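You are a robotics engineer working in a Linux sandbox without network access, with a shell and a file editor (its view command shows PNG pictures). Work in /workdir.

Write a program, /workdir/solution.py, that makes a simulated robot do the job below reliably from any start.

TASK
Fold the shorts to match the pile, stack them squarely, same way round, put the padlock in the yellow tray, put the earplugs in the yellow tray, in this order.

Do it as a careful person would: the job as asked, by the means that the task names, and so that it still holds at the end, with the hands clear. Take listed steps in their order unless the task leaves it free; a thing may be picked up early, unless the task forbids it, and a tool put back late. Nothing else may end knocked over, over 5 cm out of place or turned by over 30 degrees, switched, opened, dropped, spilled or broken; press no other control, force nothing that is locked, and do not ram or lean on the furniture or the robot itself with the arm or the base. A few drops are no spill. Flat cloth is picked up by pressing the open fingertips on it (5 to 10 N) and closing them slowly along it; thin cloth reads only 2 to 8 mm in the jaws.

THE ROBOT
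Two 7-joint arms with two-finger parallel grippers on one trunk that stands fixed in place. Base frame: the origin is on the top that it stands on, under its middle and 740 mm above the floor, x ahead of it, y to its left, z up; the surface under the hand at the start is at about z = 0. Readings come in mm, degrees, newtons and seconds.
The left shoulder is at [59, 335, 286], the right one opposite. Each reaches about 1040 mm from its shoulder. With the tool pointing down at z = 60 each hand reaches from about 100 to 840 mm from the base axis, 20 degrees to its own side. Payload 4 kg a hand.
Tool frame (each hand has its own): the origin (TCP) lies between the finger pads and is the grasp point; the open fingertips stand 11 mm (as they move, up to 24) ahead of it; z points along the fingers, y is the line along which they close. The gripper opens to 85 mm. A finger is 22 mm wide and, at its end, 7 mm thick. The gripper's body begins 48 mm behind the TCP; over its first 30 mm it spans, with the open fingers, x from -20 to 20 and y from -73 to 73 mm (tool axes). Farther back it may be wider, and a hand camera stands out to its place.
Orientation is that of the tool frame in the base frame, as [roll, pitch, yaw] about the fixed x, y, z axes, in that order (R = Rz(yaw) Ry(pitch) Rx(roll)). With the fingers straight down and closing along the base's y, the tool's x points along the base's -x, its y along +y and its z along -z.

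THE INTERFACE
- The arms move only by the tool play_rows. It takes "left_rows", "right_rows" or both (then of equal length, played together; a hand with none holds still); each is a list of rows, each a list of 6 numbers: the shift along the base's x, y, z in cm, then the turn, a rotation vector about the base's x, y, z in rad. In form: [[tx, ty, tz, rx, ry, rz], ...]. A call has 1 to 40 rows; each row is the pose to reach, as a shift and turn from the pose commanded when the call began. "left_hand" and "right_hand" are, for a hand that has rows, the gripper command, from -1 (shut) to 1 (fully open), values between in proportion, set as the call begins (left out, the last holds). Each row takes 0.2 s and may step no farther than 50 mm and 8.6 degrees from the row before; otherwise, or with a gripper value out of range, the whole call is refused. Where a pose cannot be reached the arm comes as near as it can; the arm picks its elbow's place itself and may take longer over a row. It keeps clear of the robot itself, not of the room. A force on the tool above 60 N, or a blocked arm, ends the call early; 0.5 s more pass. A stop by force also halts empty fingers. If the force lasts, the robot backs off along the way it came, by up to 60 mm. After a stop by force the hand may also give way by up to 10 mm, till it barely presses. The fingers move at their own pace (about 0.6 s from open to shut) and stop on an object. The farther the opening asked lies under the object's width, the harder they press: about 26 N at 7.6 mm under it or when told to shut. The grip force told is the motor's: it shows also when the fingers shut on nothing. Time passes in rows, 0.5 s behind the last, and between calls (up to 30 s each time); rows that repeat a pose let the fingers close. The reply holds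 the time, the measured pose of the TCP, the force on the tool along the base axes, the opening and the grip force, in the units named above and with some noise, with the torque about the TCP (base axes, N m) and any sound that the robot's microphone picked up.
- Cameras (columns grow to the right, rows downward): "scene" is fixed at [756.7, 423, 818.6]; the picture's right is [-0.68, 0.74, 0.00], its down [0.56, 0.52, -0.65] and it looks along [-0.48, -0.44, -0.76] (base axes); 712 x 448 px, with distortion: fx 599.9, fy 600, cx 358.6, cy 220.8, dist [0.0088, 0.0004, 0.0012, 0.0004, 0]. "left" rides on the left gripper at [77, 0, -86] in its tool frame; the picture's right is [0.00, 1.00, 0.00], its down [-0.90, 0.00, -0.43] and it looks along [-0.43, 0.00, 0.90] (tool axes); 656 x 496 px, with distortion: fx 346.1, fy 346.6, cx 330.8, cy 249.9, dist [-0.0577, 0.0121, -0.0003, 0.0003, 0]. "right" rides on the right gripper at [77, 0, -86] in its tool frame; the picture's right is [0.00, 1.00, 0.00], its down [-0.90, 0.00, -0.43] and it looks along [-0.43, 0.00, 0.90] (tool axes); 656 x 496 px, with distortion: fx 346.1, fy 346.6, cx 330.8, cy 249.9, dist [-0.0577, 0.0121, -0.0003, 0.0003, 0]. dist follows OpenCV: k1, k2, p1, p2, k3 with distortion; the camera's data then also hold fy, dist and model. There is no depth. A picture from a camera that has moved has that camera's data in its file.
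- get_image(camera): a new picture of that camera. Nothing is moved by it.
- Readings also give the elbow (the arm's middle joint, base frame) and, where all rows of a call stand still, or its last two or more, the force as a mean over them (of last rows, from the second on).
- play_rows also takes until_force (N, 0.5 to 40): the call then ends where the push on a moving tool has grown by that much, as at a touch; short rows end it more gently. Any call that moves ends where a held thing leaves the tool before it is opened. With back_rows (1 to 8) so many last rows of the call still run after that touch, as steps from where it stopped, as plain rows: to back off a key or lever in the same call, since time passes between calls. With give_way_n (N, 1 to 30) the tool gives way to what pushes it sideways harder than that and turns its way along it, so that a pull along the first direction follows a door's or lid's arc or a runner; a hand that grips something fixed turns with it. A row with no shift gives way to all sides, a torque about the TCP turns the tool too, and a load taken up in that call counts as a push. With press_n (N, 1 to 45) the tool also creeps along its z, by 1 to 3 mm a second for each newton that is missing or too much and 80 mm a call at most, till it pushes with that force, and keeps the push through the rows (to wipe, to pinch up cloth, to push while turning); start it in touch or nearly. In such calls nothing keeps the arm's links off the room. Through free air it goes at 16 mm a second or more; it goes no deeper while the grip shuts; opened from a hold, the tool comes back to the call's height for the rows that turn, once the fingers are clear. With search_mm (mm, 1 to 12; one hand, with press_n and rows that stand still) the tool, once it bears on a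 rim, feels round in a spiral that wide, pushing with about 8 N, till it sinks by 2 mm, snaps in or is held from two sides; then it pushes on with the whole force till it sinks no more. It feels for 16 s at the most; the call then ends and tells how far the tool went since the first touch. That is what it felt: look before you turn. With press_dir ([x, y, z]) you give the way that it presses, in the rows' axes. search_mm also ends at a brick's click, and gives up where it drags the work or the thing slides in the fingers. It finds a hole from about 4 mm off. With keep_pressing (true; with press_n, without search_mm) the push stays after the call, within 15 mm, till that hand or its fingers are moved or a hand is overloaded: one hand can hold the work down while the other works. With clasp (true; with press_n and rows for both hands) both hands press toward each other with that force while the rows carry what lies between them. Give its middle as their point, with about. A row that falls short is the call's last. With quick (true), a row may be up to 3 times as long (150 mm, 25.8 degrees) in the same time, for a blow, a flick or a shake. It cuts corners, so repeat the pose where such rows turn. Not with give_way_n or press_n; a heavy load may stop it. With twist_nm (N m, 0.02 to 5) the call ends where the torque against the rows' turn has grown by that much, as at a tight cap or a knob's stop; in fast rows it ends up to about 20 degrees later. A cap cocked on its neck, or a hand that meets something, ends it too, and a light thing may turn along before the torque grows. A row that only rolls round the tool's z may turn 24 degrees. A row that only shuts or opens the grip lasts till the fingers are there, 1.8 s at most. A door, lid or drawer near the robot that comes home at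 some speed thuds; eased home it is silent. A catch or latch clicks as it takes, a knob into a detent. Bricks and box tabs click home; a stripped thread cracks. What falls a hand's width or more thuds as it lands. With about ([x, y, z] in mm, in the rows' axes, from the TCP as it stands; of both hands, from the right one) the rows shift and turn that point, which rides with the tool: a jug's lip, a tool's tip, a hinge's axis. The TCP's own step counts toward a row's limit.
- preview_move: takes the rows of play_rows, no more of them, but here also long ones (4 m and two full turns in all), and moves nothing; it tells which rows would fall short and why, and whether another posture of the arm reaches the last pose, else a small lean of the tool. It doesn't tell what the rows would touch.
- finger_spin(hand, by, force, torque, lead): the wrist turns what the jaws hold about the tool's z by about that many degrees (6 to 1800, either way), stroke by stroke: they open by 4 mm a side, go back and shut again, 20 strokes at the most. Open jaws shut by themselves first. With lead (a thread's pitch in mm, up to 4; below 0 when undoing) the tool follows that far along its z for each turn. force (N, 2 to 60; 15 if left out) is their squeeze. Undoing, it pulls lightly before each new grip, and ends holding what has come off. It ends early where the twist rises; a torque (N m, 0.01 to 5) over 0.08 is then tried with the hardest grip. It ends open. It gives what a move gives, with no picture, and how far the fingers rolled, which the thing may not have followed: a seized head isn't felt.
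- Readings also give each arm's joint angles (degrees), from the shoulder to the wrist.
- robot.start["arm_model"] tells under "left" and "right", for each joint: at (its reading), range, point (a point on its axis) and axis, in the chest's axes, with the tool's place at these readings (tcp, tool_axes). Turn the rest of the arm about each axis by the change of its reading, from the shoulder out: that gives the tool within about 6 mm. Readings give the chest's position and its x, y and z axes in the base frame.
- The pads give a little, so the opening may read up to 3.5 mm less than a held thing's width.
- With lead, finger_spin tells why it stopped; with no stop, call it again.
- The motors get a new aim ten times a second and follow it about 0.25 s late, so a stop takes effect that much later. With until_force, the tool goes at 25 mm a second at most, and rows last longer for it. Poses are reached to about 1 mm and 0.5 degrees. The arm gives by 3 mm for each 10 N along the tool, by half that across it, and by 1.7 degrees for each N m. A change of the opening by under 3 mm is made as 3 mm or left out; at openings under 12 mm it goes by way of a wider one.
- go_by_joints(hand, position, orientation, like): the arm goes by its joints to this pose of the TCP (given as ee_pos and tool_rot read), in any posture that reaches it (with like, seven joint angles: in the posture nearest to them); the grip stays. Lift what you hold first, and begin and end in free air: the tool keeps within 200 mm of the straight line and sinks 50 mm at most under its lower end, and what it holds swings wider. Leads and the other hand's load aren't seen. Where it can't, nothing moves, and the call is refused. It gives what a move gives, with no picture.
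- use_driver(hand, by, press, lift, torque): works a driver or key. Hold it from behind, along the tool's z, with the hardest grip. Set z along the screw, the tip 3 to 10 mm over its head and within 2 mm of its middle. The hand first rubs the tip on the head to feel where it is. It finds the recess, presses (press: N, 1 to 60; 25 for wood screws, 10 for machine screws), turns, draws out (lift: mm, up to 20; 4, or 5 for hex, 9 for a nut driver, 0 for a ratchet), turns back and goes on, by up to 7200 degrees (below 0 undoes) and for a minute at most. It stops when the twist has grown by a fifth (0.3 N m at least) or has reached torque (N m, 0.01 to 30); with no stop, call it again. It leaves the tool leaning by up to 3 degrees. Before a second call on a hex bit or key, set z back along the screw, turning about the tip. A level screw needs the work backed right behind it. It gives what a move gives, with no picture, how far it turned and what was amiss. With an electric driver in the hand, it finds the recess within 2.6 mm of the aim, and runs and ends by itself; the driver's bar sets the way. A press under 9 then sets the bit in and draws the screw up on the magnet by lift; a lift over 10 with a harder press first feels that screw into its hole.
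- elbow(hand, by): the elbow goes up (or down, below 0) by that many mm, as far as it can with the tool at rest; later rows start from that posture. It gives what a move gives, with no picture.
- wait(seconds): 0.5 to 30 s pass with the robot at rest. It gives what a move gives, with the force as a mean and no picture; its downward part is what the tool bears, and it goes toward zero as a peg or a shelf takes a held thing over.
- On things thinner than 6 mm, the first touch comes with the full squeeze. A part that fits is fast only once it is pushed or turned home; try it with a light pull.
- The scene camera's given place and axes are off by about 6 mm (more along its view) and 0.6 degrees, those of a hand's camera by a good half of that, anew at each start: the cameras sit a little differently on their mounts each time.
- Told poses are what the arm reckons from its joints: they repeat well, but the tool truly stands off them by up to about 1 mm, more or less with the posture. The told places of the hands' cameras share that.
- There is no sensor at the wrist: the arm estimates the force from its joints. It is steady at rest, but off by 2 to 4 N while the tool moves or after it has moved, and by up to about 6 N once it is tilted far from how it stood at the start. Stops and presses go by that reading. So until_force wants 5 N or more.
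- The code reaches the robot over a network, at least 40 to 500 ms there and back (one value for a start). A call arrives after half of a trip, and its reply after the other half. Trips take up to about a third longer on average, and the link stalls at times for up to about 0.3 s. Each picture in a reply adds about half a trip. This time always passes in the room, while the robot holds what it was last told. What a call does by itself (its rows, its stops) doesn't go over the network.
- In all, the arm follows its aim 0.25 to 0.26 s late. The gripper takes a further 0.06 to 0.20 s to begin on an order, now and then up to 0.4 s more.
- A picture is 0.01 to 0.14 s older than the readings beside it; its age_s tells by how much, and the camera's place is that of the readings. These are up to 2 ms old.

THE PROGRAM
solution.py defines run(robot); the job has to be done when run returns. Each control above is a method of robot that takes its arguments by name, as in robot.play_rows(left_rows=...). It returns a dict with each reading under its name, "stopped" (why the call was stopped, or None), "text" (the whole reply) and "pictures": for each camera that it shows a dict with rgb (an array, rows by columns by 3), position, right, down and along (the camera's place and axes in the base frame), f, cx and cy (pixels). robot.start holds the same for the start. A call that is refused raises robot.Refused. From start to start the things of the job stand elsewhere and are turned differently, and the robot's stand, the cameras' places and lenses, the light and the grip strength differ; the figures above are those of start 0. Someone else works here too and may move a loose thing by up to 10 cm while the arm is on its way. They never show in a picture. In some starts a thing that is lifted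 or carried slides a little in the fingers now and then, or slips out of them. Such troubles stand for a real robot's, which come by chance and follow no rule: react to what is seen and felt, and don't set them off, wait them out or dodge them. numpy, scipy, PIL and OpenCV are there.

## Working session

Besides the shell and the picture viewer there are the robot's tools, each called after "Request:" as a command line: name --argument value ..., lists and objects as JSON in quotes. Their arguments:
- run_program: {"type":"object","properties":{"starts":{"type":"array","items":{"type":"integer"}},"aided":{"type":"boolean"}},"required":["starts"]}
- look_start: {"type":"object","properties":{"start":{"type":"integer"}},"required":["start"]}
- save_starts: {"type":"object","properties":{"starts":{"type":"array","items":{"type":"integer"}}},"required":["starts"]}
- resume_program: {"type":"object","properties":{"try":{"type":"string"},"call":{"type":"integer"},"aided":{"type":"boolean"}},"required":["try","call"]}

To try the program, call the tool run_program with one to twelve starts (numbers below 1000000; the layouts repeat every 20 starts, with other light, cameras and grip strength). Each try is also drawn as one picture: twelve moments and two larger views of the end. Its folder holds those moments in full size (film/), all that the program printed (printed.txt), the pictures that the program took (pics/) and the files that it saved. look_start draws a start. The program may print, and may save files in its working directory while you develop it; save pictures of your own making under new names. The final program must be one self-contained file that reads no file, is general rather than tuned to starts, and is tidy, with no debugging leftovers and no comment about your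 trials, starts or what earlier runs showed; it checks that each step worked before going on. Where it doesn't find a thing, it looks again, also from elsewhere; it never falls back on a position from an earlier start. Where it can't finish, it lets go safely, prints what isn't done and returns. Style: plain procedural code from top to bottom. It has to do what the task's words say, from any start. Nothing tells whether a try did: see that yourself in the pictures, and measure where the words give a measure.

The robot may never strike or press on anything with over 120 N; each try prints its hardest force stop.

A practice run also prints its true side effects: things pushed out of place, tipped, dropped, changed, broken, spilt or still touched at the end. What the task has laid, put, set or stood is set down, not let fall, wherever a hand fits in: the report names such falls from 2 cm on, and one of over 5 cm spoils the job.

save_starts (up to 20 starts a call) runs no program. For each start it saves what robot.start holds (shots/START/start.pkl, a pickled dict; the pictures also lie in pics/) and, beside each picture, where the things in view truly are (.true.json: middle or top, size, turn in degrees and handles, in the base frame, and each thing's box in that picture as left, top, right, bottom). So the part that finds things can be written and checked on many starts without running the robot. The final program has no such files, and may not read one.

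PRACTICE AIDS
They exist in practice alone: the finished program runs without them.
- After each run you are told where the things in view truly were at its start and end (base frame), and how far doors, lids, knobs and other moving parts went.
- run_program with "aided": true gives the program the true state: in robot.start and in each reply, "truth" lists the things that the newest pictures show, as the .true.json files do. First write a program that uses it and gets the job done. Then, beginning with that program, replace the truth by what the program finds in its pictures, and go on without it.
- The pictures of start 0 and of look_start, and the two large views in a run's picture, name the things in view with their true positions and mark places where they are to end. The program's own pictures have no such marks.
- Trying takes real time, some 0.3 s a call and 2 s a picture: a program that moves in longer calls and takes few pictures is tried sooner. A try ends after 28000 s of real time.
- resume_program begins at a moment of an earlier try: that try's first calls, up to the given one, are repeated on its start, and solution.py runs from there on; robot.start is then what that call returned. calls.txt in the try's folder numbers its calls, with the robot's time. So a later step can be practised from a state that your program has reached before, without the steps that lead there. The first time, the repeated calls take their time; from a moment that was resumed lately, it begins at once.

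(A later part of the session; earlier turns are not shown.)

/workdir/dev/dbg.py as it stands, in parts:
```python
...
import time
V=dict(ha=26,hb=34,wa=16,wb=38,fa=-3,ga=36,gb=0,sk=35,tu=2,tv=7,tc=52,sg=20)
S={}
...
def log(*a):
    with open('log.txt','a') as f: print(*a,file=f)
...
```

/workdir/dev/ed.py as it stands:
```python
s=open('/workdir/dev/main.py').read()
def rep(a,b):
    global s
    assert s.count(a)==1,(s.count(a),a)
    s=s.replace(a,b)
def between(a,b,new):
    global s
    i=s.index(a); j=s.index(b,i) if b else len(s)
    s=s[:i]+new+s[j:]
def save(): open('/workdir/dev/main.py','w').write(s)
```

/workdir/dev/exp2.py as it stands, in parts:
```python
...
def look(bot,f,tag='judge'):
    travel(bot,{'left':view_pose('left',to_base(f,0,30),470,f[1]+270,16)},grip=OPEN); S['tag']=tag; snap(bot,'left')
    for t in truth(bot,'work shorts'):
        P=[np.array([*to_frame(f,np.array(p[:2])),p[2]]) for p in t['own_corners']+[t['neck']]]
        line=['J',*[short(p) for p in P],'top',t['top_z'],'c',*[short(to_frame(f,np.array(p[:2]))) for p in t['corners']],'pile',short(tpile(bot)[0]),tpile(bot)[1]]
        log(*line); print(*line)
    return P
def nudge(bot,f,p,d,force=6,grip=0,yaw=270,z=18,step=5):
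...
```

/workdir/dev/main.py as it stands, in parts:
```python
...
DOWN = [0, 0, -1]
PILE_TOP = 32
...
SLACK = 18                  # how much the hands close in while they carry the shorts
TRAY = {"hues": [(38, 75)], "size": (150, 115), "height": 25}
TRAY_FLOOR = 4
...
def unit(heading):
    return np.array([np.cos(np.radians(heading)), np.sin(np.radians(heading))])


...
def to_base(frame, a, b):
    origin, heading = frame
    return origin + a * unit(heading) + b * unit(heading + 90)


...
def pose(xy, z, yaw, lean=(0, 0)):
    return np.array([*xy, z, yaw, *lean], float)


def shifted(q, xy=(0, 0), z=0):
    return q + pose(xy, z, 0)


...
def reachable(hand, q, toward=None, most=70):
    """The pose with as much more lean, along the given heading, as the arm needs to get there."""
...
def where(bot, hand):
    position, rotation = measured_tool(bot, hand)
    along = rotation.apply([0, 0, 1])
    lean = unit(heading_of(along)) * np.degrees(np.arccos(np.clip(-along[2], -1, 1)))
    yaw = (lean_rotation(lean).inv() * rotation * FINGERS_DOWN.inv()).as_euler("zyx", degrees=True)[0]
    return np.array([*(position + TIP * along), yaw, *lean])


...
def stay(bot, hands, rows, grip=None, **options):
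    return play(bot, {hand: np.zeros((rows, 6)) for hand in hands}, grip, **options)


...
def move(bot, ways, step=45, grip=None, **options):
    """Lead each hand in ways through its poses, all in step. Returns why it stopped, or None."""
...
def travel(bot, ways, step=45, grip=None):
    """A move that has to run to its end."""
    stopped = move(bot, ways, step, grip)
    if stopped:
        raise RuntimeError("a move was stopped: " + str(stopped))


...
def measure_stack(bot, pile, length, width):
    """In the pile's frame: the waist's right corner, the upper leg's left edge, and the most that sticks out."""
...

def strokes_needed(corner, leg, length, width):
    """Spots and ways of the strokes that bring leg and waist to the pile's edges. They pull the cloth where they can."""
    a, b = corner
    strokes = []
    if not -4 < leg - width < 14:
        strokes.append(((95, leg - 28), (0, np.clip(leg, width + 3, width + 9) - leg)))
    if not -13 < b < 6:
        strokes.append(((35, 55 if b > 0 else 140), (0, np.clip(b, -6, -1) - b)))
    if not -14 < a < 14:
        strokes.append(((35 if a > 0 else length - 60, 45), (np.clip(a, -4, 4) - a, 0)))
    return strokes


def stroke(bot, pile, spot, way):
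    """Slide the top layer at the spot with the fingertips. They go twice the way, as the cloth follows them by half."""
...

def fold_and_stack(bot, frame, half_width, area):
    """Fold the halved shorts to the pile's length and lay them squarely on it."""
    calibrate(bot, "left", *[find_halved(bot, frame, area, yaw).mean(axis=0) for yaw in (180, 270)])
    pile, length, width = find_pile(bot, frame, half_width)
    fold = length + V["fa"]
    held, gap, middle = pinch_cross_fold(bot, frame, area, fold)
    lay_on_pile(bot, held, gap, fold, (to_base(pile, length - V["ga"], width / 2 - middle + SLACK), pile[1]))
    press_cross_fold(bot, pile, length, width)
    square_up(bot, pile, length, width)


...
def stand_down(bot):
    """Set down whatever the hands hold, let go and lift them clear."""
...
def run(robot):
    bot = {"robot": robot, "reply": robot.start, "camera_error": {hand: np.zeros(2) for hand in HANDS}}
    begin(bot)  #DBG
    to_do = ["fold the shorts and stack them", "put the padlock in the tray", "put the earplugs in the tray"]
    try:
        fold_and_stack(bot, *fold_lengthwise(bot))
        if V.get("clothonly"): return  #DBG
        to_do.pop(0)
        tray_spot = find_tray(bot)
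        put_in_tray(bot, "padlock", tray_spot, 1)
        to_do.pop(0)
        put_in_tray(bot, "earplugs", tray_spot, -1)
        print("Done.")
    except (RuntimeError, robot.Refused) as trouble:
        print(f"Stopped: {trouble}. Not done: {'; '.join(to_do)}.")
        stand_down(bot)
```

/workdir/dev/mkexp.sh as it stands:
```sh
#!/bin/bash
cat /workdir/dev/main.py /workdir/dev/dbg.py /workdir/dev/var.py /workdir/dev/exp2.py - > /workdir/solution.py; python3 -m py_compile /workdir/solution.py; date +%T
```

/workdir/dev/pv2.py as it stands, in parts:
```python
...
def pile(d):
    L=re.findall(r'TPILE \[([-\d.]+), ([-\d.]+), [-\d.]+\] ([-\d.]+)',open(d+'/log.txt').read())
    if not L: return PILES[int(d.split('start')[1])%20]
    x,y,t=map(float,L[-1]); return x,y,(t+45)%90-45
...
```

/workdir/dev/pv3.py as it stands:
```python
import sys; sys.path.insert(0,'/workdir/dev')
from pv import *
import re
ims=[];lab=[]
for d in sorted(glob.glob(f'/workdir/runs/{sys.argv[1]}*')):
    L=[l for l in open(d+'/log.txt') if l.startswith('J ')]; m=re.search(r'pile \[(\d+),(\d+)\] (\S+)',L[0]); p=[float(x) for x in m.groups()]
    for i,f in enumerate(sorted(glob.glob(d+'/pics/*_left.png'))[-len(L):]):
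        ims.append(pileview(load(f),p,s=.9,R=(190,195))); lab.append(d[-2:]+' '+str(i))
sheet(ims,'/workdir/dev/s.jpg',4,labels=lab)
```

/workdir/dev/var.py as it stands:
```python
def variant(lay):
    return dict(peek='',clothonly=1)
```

```bash
cd /workdir && python3 dev/sq.py 026
```

```text
63 
   -11 11 -12 -2 corner [-10   3] leg 0 | hem 126 153 waist [-147, 42] [-129, 26] neck [-148, -150] W 306 fold 148 top 67
67 
   -4 8 2 -3 corner [1 7] leg -8 | hem 127 145 waist [-140, 32] [-122, 39] neck [-133, -144] W 299 fold 140 top 64
       STROKE [ 95 273] [ 0 11]
       STROKE [35 55] [ 0 -8]
   -3 6 2 1 corner [5 4] leg 4 | hem 127 156 waist [-140, 35] [-126, 28] neck [-132, -154] W 310 fold 136 top 62
76 
   6 8 2 -1 corner [ 9 11] leg 1 | hem 137 154 waist [-131, 33] [-125, 29] neck [-116, -153] W 307 fold 142 top 77
       STROKE [35 55] [  0 -12]
   1 6 -10 -1 corner [19 -9] leg 1 | hem 137 154 waist [-131, 30] [-133, 5] neck [-114, -166] W 320 fold 134 top 76
       STROKE [35 45] [-15   0]
   -13 0 -6 -1 corner [15 -4] leg 1 | hem 137 154 waist [-133, 30] [-149, 6] neck [-117, -165] W 319 fold 122 top 80
       STROKE [35 45] [-11   0]
   -19 0 -4 -1 corner [ 9 -3] leg 1 | hem 137 154 waist [-136, 29] [-155, 6] neck [-122, -164] W 318 fold 126 top 82
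77 
   -13 8 -1 -1 corner [-11  14] leg -1 | hem 132 152 waist [-137, 51] [-131, 34] neck [-146, -144] W 296 fold 144 top 62
       STROKE [35 55] [  0 -15]
   -10 1 -1 -1 corner [-9  1] leg -1 | hem 133 153 waist [-136, 52] [-142, 9] neck [-149, -145] W 307 fold 137 top 64
80 
   3 -0 -2 2 corner [11 -2] leg 4 | hem 137 163 waist [-134, 35] [-129, 20] neck [-125, -159] W 322 fold 135 top 66
84 
   -10 3 -3 -3 corner [-8 -2] leg -3 | hem 128 153 waist [-146, 31] [-138, 20] neck [-144, -157] W 310 fold 132 top 59
85 
   0 8 1 10 corner [2 3] leg 12 | hem 141 165 waist [-134, 48] [-132, 26] neck [-133, -149] W 318 fold 126 top 61
86 
   -5 1 -1 -2 corner [-3 -1] leg -18 | hem 131 135 waist [-133, 41] [-132, 28] neck [-140, -151] W 289 fold 137 top 64
       STROKE [ 95 264] [ 0 21]
   -9 -0 9 4 corner [-8 20] leg 5 | hem 134 159 waist [-135, 59] [-133, 47] neck [-144, -134] W 307 fold 126 top 68
       STROKE [35 55] [  0 -21]
   -9 -2 4 3 corner [-4  5] leg 5 | hem 134 159 waist [-135, 58] [-134, 21] neck [-144, -136] W 308 fold 123 top 69
88 
   -6 1 -3 12 corner [ 6 -1] leg 15 | hem 147 168 waist [-137, 45] [-137, 22] neck [-128, -152] W 327 fold 127 top 68
       STROKE [ 95 296] [ 0 -6]
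   -5 1 -3 10 corner [ 6 -1] leg 13 | hem 146 166 waist [-137, 45] [-137, 22] neck [-128, -152] W 326 fold 127 top 68
89 
   -7 6 -4 -2 corner [-5 -3] leg -7 | hem 123 145 waist [-146, 29] [-136, 15] neck [-143, -159] W 304 fold 123 top 63
       STROKE [ 95 272] [ 0 10]
   -8 4 -2 3 corner [-6 -1] leg 6 | hem 123 158 waist [-146, 30] [-139, 15] neck [-142, -159] W 317 fold 122 top 65
90 
   -4 2 -1 -3 corner [-1  1] leg -12 | hem 131 143 waist [-136, 37] [-137, 17] neck [-136, -158] W 301 fold 129 top 68
       STROKE [ 95 270] [ 0 15]
   -6 -0 11 3 corner [-3 15] leg 6 | hem 136 162 waist [-140, 52] [-140, 32] neck [-139, -145] W 307 fold 123 top 70
       STROKE [35 55] [  0 -16]
   -14 -0 -3 3 corner [-3 -1] leg 5 | hem 136 161 waist [-140, 48] [-147, 4] neck [-139, -147] W 320 fold 113 top 70
91 
   -6 2 -5 -4 corner [-3 -4] leg -3 | hem 143 153 waist [-146, 35] [-136, 16] neck [-136, -160] W 313 fold 125 top 61
```

View /workdir/dev/s.jpg

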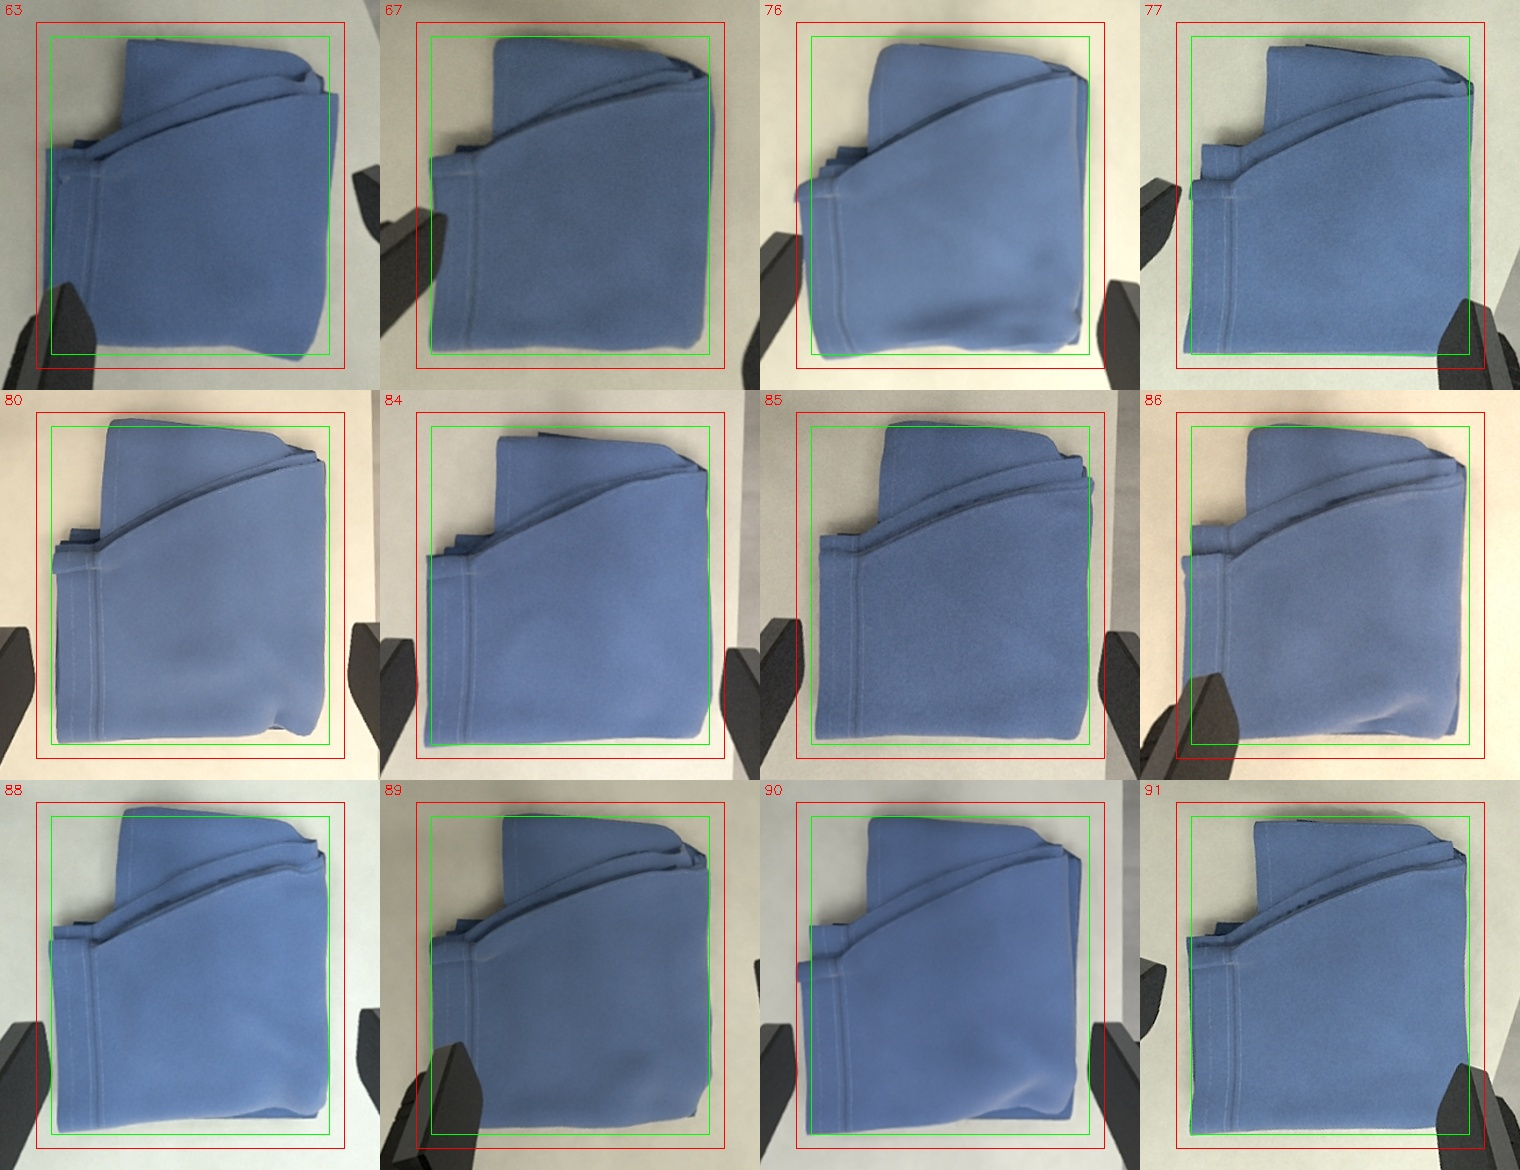

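```bash
cd /workdir && grep "judge" runs/021_start63/log.txt | cut -c1-60; grep get_image runs/021_start63/calls.txt | sed -n '17,20p'; dev/mkexp.sh <<'EOF'
def exp(bot,f):
    look(bot,f)
    for p,d,k in (((60,-125),(22,0),dict(grip=20,force=7,z=12)),((60,-125),(15,0),dict(grip=20,force=7,z=12))):
        nudge(bot,f,p,d,**k); look(bot,f)
EOF
```

```text
#51 t117.4 judge l [362.4,655.0,397.5] [-112,4,11] F[2.9,0.4
#52 pic left judge
60 128.6 s get_image
62 130.9 s get_image
64 133.9 s get_image
66 136.8 s get_image
07:19:47
```

Request:
resume_program --try "021_start63" --call 52 --aided true

```text
start 63: the program ran to its end; ended at 145 s after 15 calls; force stops 0; side effects: none; picture: runs/027_start63/film.png
truly, at the start (base frame, mm): blue work shorts middle [372.0, 195.0, 3.0], its own corners (two of the hem, then the upper outer ends) [[610.0, -122.0, 7.0], [610.0, 512.0, 7.0], [130.0, 393.0, 7.0], [131.0, 0.0, 11.0]], the middle of its top edge [130.0, 195.0, 2.0], 100% lying open; padlock middle [544.0, -240.0, 9.0], turned 69.0 degrees; issue tray top [380.0, -195.0, 4.0], turned 90.0 degrees; earplugs middle [541.0, -174.0, 10.0], turned 86.0 degrees; yellow tray middle [380.0, -195.0, 13.0], turned 90.0 degrees
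truly, at the end (base frame, mm): blue work shorts middle [401.0, 708.0, 41.0], its own corners (two of the hem, then the upper outer ends) [[413.0, 870.0, 33.0], [409.0, 901.0, 32.0], [266.0, 818.0, 31.0], [277.0, 790.0, 54.0]], the middle of its top edge [211.0, 633.0, 45.0], 32% lying open; padlock middle [544.0, -240.0, 9.0], turned 69.0 degrees; issue tray top [380.0, -195.0, 4.0], turned 90.0 degrees; earplugs middle [541.0, -174.0, 10.0], turned 86.0 degrees; folded blue shorts middle [395.0, 731.0, 24.0], turned 69.0 degrees; folded blue shorts middle [401.0, 735.0, 8.0], turned 66.0 degrees; yellow tray middle [380.0, -195.0, 13.0], turned 90.0 degrees
J [-32,137,33] [-47,164,32] [-154,49,25] [-141,29,52] [-161,-141,43] top 62.0 c [-161,-141] [107,-154] [122,136] [-47,164] pile [394,731] -21.0
nudge (60, -125) (22, 0) 7 20 270 z 41.7 40.2 went [20,0] [-0.3, 2.8, 6.4]
J [-32,137,33] [-47,164,32] [-152,40,29] [-135,19,53] [-145,-152,46] top 62.0 c [-145,-152] [114,-152] [134,125] [-47,164] pile [395,731] -21.0
nudge (60, -125) (15, 0) 7 20 270 z 40.4 39.8 went [12,0] [-2.1, 2.3, 6.5]
J [-32,137,33] [-47,164,32] [-151,35,31] [-130,13,54] [-136,-157,45] top 62.0 c [-136,-157] [117,-151] [123,137] [-47,164] pile [395,731] -21.0
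```

```bash
cd /workdir && python3 dev/pv3.py 027
```

```text
(no output)
```

View /workdir/dev/s.jpg

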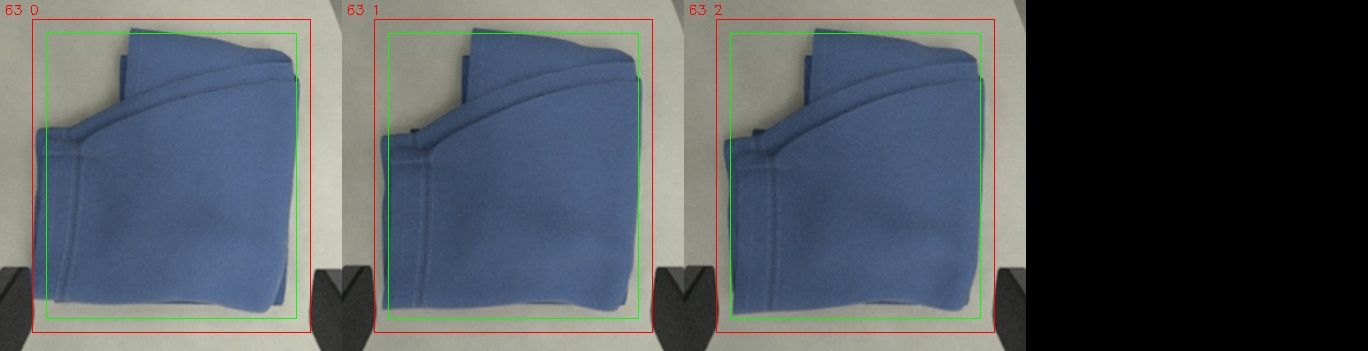

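```bash
cd /workdir && python3 - <<'EOF'
exec(open('dev/ed.py').read())
between('def strokes_needed(','def fold_and_stack(','''def stroke(bot, pile, spot, heading, way):
    """Slide the cloth at the spot by so much with the fingertips; spot and heading are in the pile's frame."""
    on = reachable("left", pose(to_base(pile, *spot), PILE_TOP + 12, pile[1] + 270))
    slide = (way + np.sign(way) * GIVE) * unit(pile[1] + heading)
    log("STROKE", np.round(spot), heading, round(way))  #DBG
    travel(bot, {"left": [reachable("left", shifted(on, z=60)), on]}, step=35, grip=20)
    stay(bot, ["left"], 6, press_n=7, press_dir=DOWN)
    move(bot, {"left": shifted(where(bot, "left"), slide)}, step=5, press_n=7, press_dir=DOWN)
    travel(bot, {"left": reachable("left", shifted(where(bot, "left"), z=60))}, step=20)


def square_up(bot, pile, length, width):
    """Look at the stack, and stroke the upper leg and the waist into line with the pile where they are off."""
    (a, b), leg, overhang = measure_stack(bot, pile, length, width)
    for _ in range(4):
        if max(overhang, width - leg) > 55:
            break
        if not width - 5 < leg < width + 14:
            stroke(bot, pile, (95, leg - 28), 90, np.clip(leg, width + 1, width + 8) - leg)
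        elif b / 2 - a > 12:
            stroke(bot, pile, (length - 75, 30), 0, min(0.8 * (b / 2 - a), 22))
        else:
            break
        (a, b), leg, overhang = measure_stack(bot, pile, length, width)
    if max(overhang, width - leg) > 30:
        raise RuntimeError("the shorts do not lie squarely on the pile")


''')
rep('TRAY = {"hues"','GIVE = 7                    # how far fingertips slide before the cloth follows\nTRAY = {"hues"')
rep('''        print(f"Stopped: {trouble}. Not done: {'; '.join(to_do)}.")
        stand_down(bot)''','''        print(f"Stopped: {trouble}. Not done: {'; '.join(to_do)}.")
    stand_down(bot)''')
save()
EOF
sed -i 's/fa=-3,ga=36/fa=-5,ga=36/; s/,sg=20//' dev/dbg.py
grep -l "above 60\|over 60\|60 N" runs/0[12]*/log.txt | head -20; f=$(grep -l "60 N" runs/02*/log.txt | head -1); grep -B3 -A2 "60 N" $f | cut -c1-620; sed -n 8,16p runs/023_start89/calls.txt
```

```text
runs/014_start49/log.txt
runs/019_start46/log.txt
runs/020_start69/log.txt
EDGE right [145.    0.5]
#9 t18.0 pinch l [587.7,-92.6,5.7] [-180,0,6] F[0.8,-1.9,-1.0] o66.4 g0.0 j[37,72,-15,35,19,79,-47] e[382,95,420] | r [144.5,26.2,6.0] [-180,0,6] F[0.7,0.3,-1.1] o65.9 g0.0 j[58,36,-23,127,44,17,-118] e[195,-121,625]
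#10 t20.1 pinch l [587.8,-96.8,-4.1] [180,0,5] F[0.0,-2.2,5.5] o67.6 g3.0 j[37,72,-15,36,18,77,-47] e[383,94,416] | r [144.5,24.8,-3.2] [-180,0,5] F[0.5,-1.2,7.8] o67.2 g3.6 j[60,38,-21,127,44,16,-118] e[193,-112,619]
#11 t21.6 pinch l [588.4,-103.1,2.6] [-180,0,4] F[1.7,-1.1,0.0] o22.8 g0.1 j[37,72,-15,36,18,77,-47] e[382,94,419] | r [144.2,20.8,3.7] [-179,0,5] F[0.4,1.3,4.3] o7.1 g3.8 j[59,37,-22,127,43,18,-117] e[193,-119,625] stops so far: 1, the hardest at 60 N stopped in row 1 (right hand): the force on the tool passed its limit at 60 N (the readings are from after the stop); the commanded pose is now the measured one
#12 t22.7 pinch l [589.1,-103.8,5.0] [-180,1,5] F[0.5,0.7,4.0] o6.4 g6.1 j[38,72,-15,35,18,77,-47] e[380,91,420] | r [144.3,20.0,4.0] [-180,0,5] F[0.6,-0.3,5.0] o5.6 g8.5 j[59,36,-22,127,43,18,-118] e[192,-119,624] stops so far: 1, the hardest at 60 N
#13 t31.6 swing_over l [579.2,448.8,82.1] [180,0,-24] F[-0.1,-0.2,-0.4] o2.4 g39.0 j[-39,52,-27,74,-1,66,22] e[311,544,546] | r [139.9,349.1,12.4] [-180,-20,0] F[1.2,-0.1,2.5] o2.8 g38.8 j[66,77,-40,31,20,81,-82] e[234,40,382] stops so far: 1, the hardest at 60 N
#14 t33.1 swing_over l [580.0,476.6,14.9] [180,0,-25] F[-0.1,-1.2,-2.3] o2.4 g38.7 j[-42,60,-26,73,-1,62,26] e[327,574,500] | r [139.9,350.3,13.8] [-180,-20,0] F[0.9,-0.8,1.4] o2.8 g38.4 j[66,78,-40,30,20,82,-82] e[233,42,380] stops so far: 1, the hardest at 60 N
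#15 t34.4 swing_over l [579.8,476.0,13.6] [180,0,-25] F[0.6,-0.6,-1.8] o24.4 g0.0 j[-41,60,-25,72,-1,62,26] e[329,574,498] | r [139.9,350.4,13.7] [-180,-20,0] F[0.0,-0.2,1.3] o23.7 g0.1 j[66,78,-40,30,20,82,-82] e[233,42,380] stops so far: 1, the hardest at 60 N
#16 t36.9 swing_over l [590.0,496.3,74.8] [-180,0,-25] F[1.1,-1.3,-2.1] o24.4 g0.0 j[-42,57,-26,66,-2,71,25] e[317,568,520] | r [149.4,370.0,74.0] [-180,-20,0] F[-0.1,-0.1,0.2] o23.7 g0.0 j[73,82,-39,2,19,101,-78] e[184,66,347] stops so far: 1, the hardest at 60 N
#17 t40.5 fold_lengthwise l [443.8,394.5,259.9] [-135,0,0] F[0.2,-0.4,-0.9] o85.3 g0.0 j[-20,14,-13,96,3,71,-38] e[149,368,694] | r [324.1,44.9,149.6] [-135,0,10] F[-0.4,0.5,-0.7] o85.3 g0.1 j[14,34,-55,104,31,49,-36] e[288,-281,636] stops so far: 1, the hardest at 60 N
#18 t43.9 survey l [400.9,750.1,324.6] [-90,0,16] F[3.3,0.4,-2.1] o85.3 g0.0 j[-40,22,6,74,9,73,-46] e[178,437,675] stops so far: 1, the hardest at 60 N
#19 pic left 
   TRUTH [369,324,5] [[602,485,15],[604,513,3],[128,384,6],[131,359,22]] 25 [130,192,2]
   TPILE [376.0, 732.0, 24.0] 74.0
#20 t46.9 survey l [399.3,700.9,355.2] [-90,0,-10] F[0.4,-0.3,-1.6] o85.3 g0.0 j[-50,34,3,47,-8,107,-39] e[206,515,632] stops so far: 1, the hardest at 60 N
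#21 pic left 
PILE [202.4 621.7] -16.3 270.6 307.4 73504
#22 t50.9 survey l [399.7,390.5,324.2] [-90,0,16] F[2.3,-1.6,-1.6] o85.3 g0.1 j[-8,5,-14,96,17,81,-99] e[93,340,705] stops so far: 1, the hardest at 60 N
#23 pic left 
#24 t53.9 survey l [400.3,338.7,355.9] [-90,0,-10] F[1.1,0.0,-1.6] o85.3 g0.1 j[-18,5,-8,90,-9,88,-79] e[89,345,704] stops so far: 1, the hardest at 60 N
#25 pic left 
HALF [128.  184.5] -0.0 476.0 0.51 237 322.0
#26 t56.9 pinch_cross_fold r [402.1,222.7,99.6] [-90,0,0] F[-0.9,0.6,-1.2] o85.3 g0.1 j[42,64,-51,49,45,82,12] e[345,-83,471] | l [401.5,422.3,99.3] [-90,0,0] F[1.0,-0.7,-0.8] o85.3 g0.1 j[-20,22,-6,119,3,40,-77] e[207,390,675] stops so far: 1, the hardest at 60 N
#27 t58.7 pinch r [401.9,222.2,3.2] [-90,0,0] F[-1.3,-0.1,-0.3] o85.3 g0.1 j[41,71,-49,55,49,72,8] e[362,-75,429] | l [401.5,420.9,3.8] [-90,0,0] F[0.6,-2.2,-0.4] o85.3 g0.0 j[-17,35,-2,124,4,20,-80] e[289,406,629] stops so far: 1, the hardest at 60 N
#28 t60.8 pinch l [402.0,421.8,-8.2] [-90,0,0] F[-0.5,-2.1,10.3] o85.5 g1.5 j[-16,37,-2,125,4,18,-80] e[301,406,621] | r [402.6,223.1,-8.7] [-90,0,0] F[-0.2,-2.0,9.7] o85.5 g0.7 j[41,72,-49,55,49,71,8] e[365,-74,422] stops so far: 1, the hardest at 60 N
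#29 t66.9 pinch l [403.4,421.5,5.3] [-90,1,0] F[1.0,-0.3,10.4] o8.0 g21.2 j[-16,35,-2,124,4,20,-79] e[289,403,630] | r [401.7,226.4,5.3] [-90,0,1] F[-1.0,1.4,9.7] o8.0 g36.1 j[41,70,-49,55,48,71,8] e[362,-75,431] stops so far: 1, the hardest at 60 N
#30 t70.6 carry l [319.5,416.3,268.5] [-90,0,0] F[1.8,-4.5,-2.9] o7.6 g19.6 j[-21,-3,-2,112,0,71,-71] e[39,328,706] | r [320.5,219.9,264.6] [-90,0,0] F[-0.5,5.8,-1.8] o7.6 g35.5 j[49,52,-54,42,40,99,8] e[283,-86,546] stops so far: 1, the hardest at 60 N
DRAG 10 256
#31 t75.6 carry l [239.5,842.3,273.3] [-106,0,0] F[1.1,-9.4,-2.2] o7.6 g19.8 j[-62,34,17,63,-9,85,3] e[163,540,636] | r [191.2,667.8,269.8] [-106,-1,68] F[0.1,7.8,-4.3] o7.1 g33.3 j[70,74,-50,29,50,19,-20] e[206,46,406] stops so far: 1, the hardest at 60 N
#32 t77.1 lay_on_pile l [239.4,842.6,273.2] [-106,0,0] F[1.5,-8.6,-2.4] o7.6 g18.8 j[-62,34,17,63,-9,85,3] e[164,539,636] | r [192.4,668.0,269.2] [-106,-1,68] F[0.8,7.5,-4.2] o7.1 g33.0 j[70,74,-50,28,50,19,-19] e[207,46,405] stops so far: 1, the hardest at 60 N
#33 t82.6 carry l [484.7,771.9,47.1] [-106,0,0] F[-2.6,-5.5,1.5] o8.0 g19.8 j[-39,54,15,66,-13,62,-20] e[321,550,530] | r [429.0,599.4,54.9] [-106,15,64] F[-2.4,7.0,0.3] o7.1 g33.0 j[56,89,-43,30,53,4,-9] e[301,14,299] stops so far: 1, the hardest at 60 N
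#34 pic left lay
   TRUTH [374,708,45] [[375,874,33],[349,898,27],[237,804,36],[245,791,55]] 90 [194,614,39]
#35 t85.2 lay_on_pile r [429.2,600.0,55.2] [-106,15,64] F[-0.2,0.1,-2.2] o44.0 g0.0 j[56,89,-45,30,53,5,-8] e[301,14,295] stops so far: 1, the hardest at 60 N
#36 t88.2 lay_on_pile r [437.5,563.8,119.0] [-106,16,64] F[-0.5,0.8,-1.4] o44.0 g0.2 j[54,75,-26,47,45,-3,-18] e[302,-4,397] stops so far: 1, the hardest at 60 N
#37 t91.6 lay_on_pile r [450.7,82.2,250.7] [-135,0,10] F[-1.0,-0.3,0.3] o84.8 g0.1 j[18,39,-47,70,22,73,-15] e[308,-255,617] stops so far: 1, the hardest at 60 N
#38 t92.6 lay_on_pile l [493.5,775.8,46.6] [-107,0,0] F[-0.9,-3.2,2.6] o8.0 g20.5 j[-40,55,14,63,-13,63,-20] e[324,555,522] stops so far: 1, the hardest at 60 N
#39 pic left drag
   TRUTH [381,711,44] [[379,875,33],[355,900,28],[246,809,37],[253,796,55]] 83 [198,621,40]
   TPILE [377.0, 732.0, 24.0] 74.0
#40 t94.4 lay_on_pile l [495.1,775.7,45.7] [-107,0,0] F[0.2,-2.2,-0.9] o30.0 g0.0 j[-39,56,14,63,-13,63,-20] e[325,554,522] stops so far: 1, the hardest at 60 N
#41 t96.8 lay_on_pile l [528.6,766.4,115.5] [-106,0,0] F[1.6,0.2,-0.7] o30.0 g0.2 j[-37,54,15,54,-13,74,-24] e[327,539,535] stops so far: 1, the hardest at 60 N
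#42 t101.1 press_cross_fold l [505.0,748.4,43.8] [164,0,0] F[0.8,-1.5,0.0] o85.3 g0.1 j[-46,54,-5,67,5,60,57] e[294,576,534] stops so far: 1, the hardest at 60 N
#43 t103.2 press_cross_fold l [506.3,749.1,27.6] [164,0,0] F[1.1,0.1,6.4] o86.4 g2.8 j[-46,55,-5,67,5,57,57] e[297,578,527] stops so far: 1, the hardest at 60 N
#44 t104.8 press_cross_fold l [504.6,745.7,106.8] [164,0,0] F[1.5,-0.5,-2.6] o85.3 g0.0 j[-46,50,-5,62,4,68,57] e[281,563,557] stops so far: 1, the hardest at 60 N stopped in row 3 (left hand): the held thing left the tool; the commanded pose is now the measured one
#45 t107.1 press_cross_fold l [467.2,615.1,43.5] [164,0,0] F[1.1,0.3,-0.8] o85.3 g0.1 j[-38,42,-5,94,5,44,47] e[275,507,600] stops so far: 1, the hardest at 60 N
#46 t109.2 press_cross_fold l [468.4,616.8,26.5] [164,0,1] F[0.5,-0.6,7.5] o85.5 g1.5 j[-38,43,-5,95,5,41,47] e[284,511,592] stops so far: 1, the hardest at 60 N
#47 t110.8 press_cross_fold l [465.5,612.6,109.5] [164,0,-1] F[1.3,1.0,-3.6] o85.3 g0.1 j[-39,36,-6,91,4,54,48] e[245,488,627] stops so far: 1, the hardest at 60 N
#48 t114.9 survey l [399.7,777.8,323.4] [-90,0,16] F[1.9,-1.0,-1.6] o85.3 g0.1 j[-32,26,26,70,-2,74,-36] e[216,433,662] stops so far: 1, the hardest at 60 N
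#49 pic left 
   TRUTH [383,711,42] [[379,875,33],[357,901,28],[246,810,37],[252,797,52]] 68 [198,620,39]
#50 t117.2 survey l [400.1,726.6,357.0] [-90,0,-10] F[-0.1,-1.1,-0.3] o85.3 g0.0 j[-46,38,21,40,-18,112,-32] e[238,523,614] stops so far: 1, the hardest at 60 N
#51 pic left 
STACK -10.0 8.0 -7.0 -0.0
#52 t119.7 judge l [350.7,648.5,396.7] [-106,3,11] F[0.8,-0.4,-2.6] o85.3 g0.0 j[-27,8,19,79,3,83,-28] e[107,361,703] stops so far: 1, the hardest at 60 N
#53 pic left judge
JUDGE [-37,138,33] [-66,157,28] [-147,39,37] [-138,28,52] [-141,-157,39] [12,-19,42] top 68.0 corners [-141,-157] [116,-141] [106,137] [-66,157]
#54 t123.5 survey r [496.7,-199.8,274.6] [180,16,0] F[-0.2,0.1,-1.5] o84.8 g0.0 j[-8,13,-35,99,17,57,-33] e[146,-349,697] stops so far: 1, the hardest at 60 N
#55 pic right 
#56 t126.5 survey r [445.1,-200.3,305.5] [-180,-10,0] F[0.2,-0.8,-1.2] o84.8 g0.0 j[-5,25,-34,76,9,92,-28] e[232,-352,669] stops so far: 1, the hardest at 60 N
#57 pic right 
#58 t129.1 close_look r [331.0,-193.1,191.8] [180,0,0] F[-0.8,0.3,-0.9] o84.8 g0.0 j[-6,9,-37,118,7,55,-34] e[119,-343,702] stops so far: 1, the hardest at 60 N
#59 pic right 
#60 t131.8 survey r [496.7,-199.7,273.5] [180,16,0] F[-0.8,0.3,-1.5] o84.8 g0.0 j[-8,13,-35,99,17,57,-33] e[150,-348,695] stops so far: 1, the hardest at 60 N
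#61 pic right 
#62 t134.2 survey r [445.3,-199.9,306.1] [-180,-10,0] F[0.6,-0.3,-0.7] o84.8 g0.0 j[-6,24,-35,77,9,92,-28] e[229,-352,671] stops so far: 1, the hardest at 60 N
#63 pic right 
#64 t137.1 close_look r [530.8,-280.5,120.7] [180,0,0] F[-0.3,0.1,-0.6] o84.8 g0.0 j[-13,36,-29,94,20,56,-23] e[296,-390,629] stops so far: 1, the hardest at 60 N
#65 pic right 
THING padlock [ 585.6 -282.9] 444 [68. 38.] 3 TRAY [ 375.5 -193. ] 180 [150. 115.]
ROOM [ 99. 121.] False
#66 t141.6 put_in_tray r [585.6,-282.9,48.5] [-96,0,0] F[-0.4,-0.6,-0.2] o56.0 g0.1 j[-20,53,-46,86,42,59,47] e[372,-450,541] stops so far: 1, the hardest at 60 N
#67 pic right 
AGAIN [2.7 6.7] [61. 37.]
#68 t145.0 put_in_tray r [585.9,-283.0,3.0] [-96,0,0] F[-0.9,-0.8,-0.1] o56.0 g0.1 j[-18,57,-43,88,45,53,46] e[390,-447,518] stops so far: 1, the hardest at 60 N
#69 t147.0 put_in_tray r [585.8,-283.1,3.1] [-96,0,0] F[-1.0,-0.4,-0.4] o37.9 g38.6 j[-18,57,-43,88,45,53,46] e[390,-447,518] stops so far: 1, the hardest at 60 N
#70 t148.5 take_to_tray r [585.8,-283.0,41.9] [-96,0,0] F[-1.2,-1.4,-1.2] o37.9 g38.4 j[-20,54,-46,87,43,58,47] e[375,-451,537] stops so far: 1, the hardest at 60 N
#71 t151.0 take_to_tray r [403.0,-210.2,41.6] [-90,0,0] F[-0.2,-0.4,-2.2] o37.9 g38.2 j[-13,40,-46,120,46,40,26] e[317,-396,612] stops so far: 1, the hardest at 60 N
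#72 pic right 
   TOBJ padlock [403.0, -195.0, 47.0] 0.0 0
TRAYAT 0.85 0.0
#73 t153.8 take_to_tray r [403.8,-210.3,7.2] [-90,0,0] F[-0.4,0.7,-0.7] o37.9 g38.8 j[-9,43,-41,121,52,35,21] e[340,-381,595] stops so far: 1, the hardest at 60 N
#74 t155.3 let_go r [404.3,-210.3,7.2] [-90,0,0] F[-0.3,0.3,-0.7] o50.0 g0.0 j[-10,44,-41,121,52,35,22] e[340,-386,593] stops so far: 1, the hardest at 60 N
#75 t157.2 let_go r [403.7,-211.4,110.7] [-90,0,0] F[0.2,-0.4,-0.7] o50.0 g0.1 j[-20,33,-56,115,36,51,35] e[270,-417,640] stops so far: 1, the hardest at 60 N
#76 t160.9 close_look r [328.7,-191.8,190.7] [180,0,0] F[-0.5,0.0,-0.3] o84.8 g0.2 j[-10,9,-41,118,8,55,-36] e[121,-346,702] stops so far: 1, the hardest at 60 N
#77 pic right 
   TOBJ padlock [405.0, -196.0, 13.0] 0.0 0
#78 t163.0 close_look r [349.9,-210.3,120.6] [180,0,0] F[-0.2,-0.1,-0.1] o84.8 g0.0 j[-9,20,-38,123,17,43,-41] e[196,-358,683] stops so far: 1, the hardest at 60 N
#79 pic right 
THING padlock [ 400.3 -209.8] 450 [66. 35.] 3 TRAY [ 376. -193.] 180 [149. 116.]
#80 t164.9 close_look r [329.1,-193.4,191.8] [180,0,0] F[-0.1,0.3,0.5] o84.8 g0.0 j[-11,9,-43,118,8,55,-36] e[119,-348,701] stops so far: 1, the hardest at 60 N
#81 pic right 
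#82 t167.5 survey r [495.9,-199.9,272.8] [-180,16,0] F[0.3,-0.4,-1.0] o84.8 g0.1 j[-10,13,-38,99,18,57,-34] e[151,-352,695] stops so far: 1, the hardest at 60 N
#83 pic right 
#84 t169.7 survey r [444.9,-199.9,306.4] [-180,-10,0] F[-0.2,0.4,-0.2] o84.8 g0.1 j[-8,25,-39,77,11,92,-30] e[233,-361,668] stops so far: 1, the hardest at 60 N
#85 pic right 
#86 t172.6 close_look r [455.6,-184.1,121.2] [180,0,0] F[0.1,-0.1,-0.1] o84.8 g0.1 j[-4,31,-34,104,22,52,-41] e[274,-349,648] stops so far: 1, the hardest at 60 N
#87 pic right 
THING earplugs [ 509.6 -185.8] 141 [55. 37.] 1 TRAY [ 376.  -192.5] 180 [150. 115.]
ROOM [29. 18.] False
#88 t175.8 put_in_tray r [509.4,-186.2,47.7] [141,0,0] F[-0.9,-0.6,-0.8] o54.7 g0.0 j[5,41,-20,99,19,44,-73] e[333,-312,605] stops so far: 1, the hardest at 60 N
#89 pic right 
AGAIN [12.  -7.9] [39. 36.]
#90 t179.2 put_in_tray r [510.2,-185.9,3.0] [141,0,0] F[-0.2,0.0,-0.1] o54.7 g0.1 j[6,45,-17,101,21,37,-74] e[355,-302,583] stops so far: 1, the hardest at 60 N
#91 t181.1 put_in_tray r [510.2,-186.3,3.0] [141,0,0] F[-0.3,-0.3,-0.2] o36.0 g38.7 j[6,45,-17,101,21,37,-74] e[355,-302,583] stops so far: 1, the hardest at 60 N
#92 t182.6 take_to_tray r [509.2,-185.7,42.1] [141,0,0] F[0.2,-1.0,-0.9] o36.0 g39.0 j[4,42,-21,99,20,43,-73] e[337,-315,602] stops so far: 1, the hardest at 60 N
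#93 t187.3 take_to_tray r [348.6,-192.7,42.3] [-90,0,0] F[0.6,-0.3,0.1] o36.0 g38.9 j[-12,39,-53,128,52,39,11] e[313,-392,616] stops so far: 1, the hardest at 60 N
#94 pic right 
   TOBJ earplugs [349.0, -189.0, 49.0] 0.0 0
TRAYAT 0.83 0.0
#95 t190.6 take_to_tray r [347.6,-191.9,7.4] [-90,0,0] F[0.1,0.7,0.1] o36.0 g38.9 j[-8,43,-46,129,61,34,4] e[340,-374,595] stops so far: 1, the hardest at 60 N stopped in row 5 (right hand): the force on the tool changed by as much as was asked; the commanded pose now lies on the row's line, as far along as the tool got
#96 t192.1 let_go r [347.7,-192.0,7.3] [-90,0,0] F[0.2,0.4,-1.1] o48.9 g0.0 j[-8,43,-46,129,61,34,4] e[340,-374,595] stops so far: 1, the hardest at 60 N
#97 t194.0 let_go r [347.7,-192.3,110.1] [-90,0,0] F[0.2,0.1,-1.1] o48.9 g0.1 j[-21,32,-65,123,40,49,22] e[261,-419,643] stops so far: 1, the hardest at 60 N
#98 t197.8 close_look r [329.0,-192.2,190.9] [-180,0,0] F[-0.4,0.0,-0.1] o85.3 g0.1 j[-17,11,-50,118,10,56,-38] e[127,-359,700] stops so far: 1, the hardest at 60 N
#99 pic right 
   TOBJ earplugs [348.0, -189.0, 14.0] 0.0 0
#100 t199.8 close_look r [293.2,-191.6,120.6] [180,0,0] F[-0.3,0.0,-0.9] o85.3 g0.0 j[-10,17,-48,130,19,41,-52] e[172,-358,690] stops so far: 1, the hardest at 60 N
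#101 pic right 
THING earplugs [ 342.6 -186.9] 90 [56. 38.] 2 TRAY [ 376. -193.] 0 [150. 115.]
8 26.0 s get_image
9 26.6 s get_image
10 28.6 s play_rows
11 30.7 s play_rows
12 32.2 s play_rows
13 33.4 s play_rows
14 42.3 s play_rows
15 43.4 s play_rows
16 45.0 s play_rows
```

```bash
cd /workdir && cat dev/var.py && cat dev/mk.sh && cat dev/clean.py && wc -l dev/*.py && ls runs | tail
```

```text
def variant(lay):
    return dict(peek='',clothonly=1)
#!/bin/bash
cat /workdir/dev/main.py /workdir/dev/dbg.py /workdir/dev/var.py > /workdir/solution.py; python3 -m py_compile /workdir/solution.py; date +%T
import re,sys
s=open('/workdir/dev/main.py').read()
V=eval(re.search(r'V=(dict\(.*\))\n',open('/workdir/dev/dbg.py').read()).group(1))
s=''.join(l for l in s.splitlines(True) if '#DBG' not in l)
s=re.sub(r'V\["(\w+)"\]',lambda m:str(V[m.group(1)]),s).replace('+ -','- ').replace(' + 0,',',')
open(sys.argv[1],'w').write(s)
    30 dev/cases.py
     6 dev/clean.py
   749 dev/clean_023.py
   749 dev/clean_out.py
     6 dev/crops.py
    43 dev/dbg.py
     5 dev/e1.py
    24 dev/e2.py
    16 dev/e3.py
    41 dev/e4.py
    10 dev/ed.py
     8 dev/ev.py
    24 dev/exp.py
    25 dev/exp2.py
     4 dev/hue.py
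    21 dev/hv.py
    67 dev/kin.py
   112 dev/lib.py
    79 dev/lib_old.py
   819 dev/main.py
   647 dev/main_019.py
   718 dev/main_020.py
   732 dev/main_021.py
   774 dev/main_022.py
     9 dev/off.py
    22 dev/pv.py
    20 dev/pv2.py
     9 dev/pv3.py
    17 dev/sheet.py
    19 dev/sq.py
    26 dev/st.py
    12 dev/st2.py
    28 dev/t1.py
    16 dev/t2.py
    40 dev/t3.py
    18 dev/t_hem.py
    27 dev/t_neck.py
    19 dev/t_tray.py
    16 dev/ta.py
    46 dev/tg.py
    28 dev/tp.py
    23 dev/tt.py
    11 dev/undef.py
    37 dev/util.py
     2 dev/var.py
  6154 total
026_start77
026_start80
026_start84
026_start85
026_start86
026_start88
026_start89
026_start90
026_start91
027_start63
```

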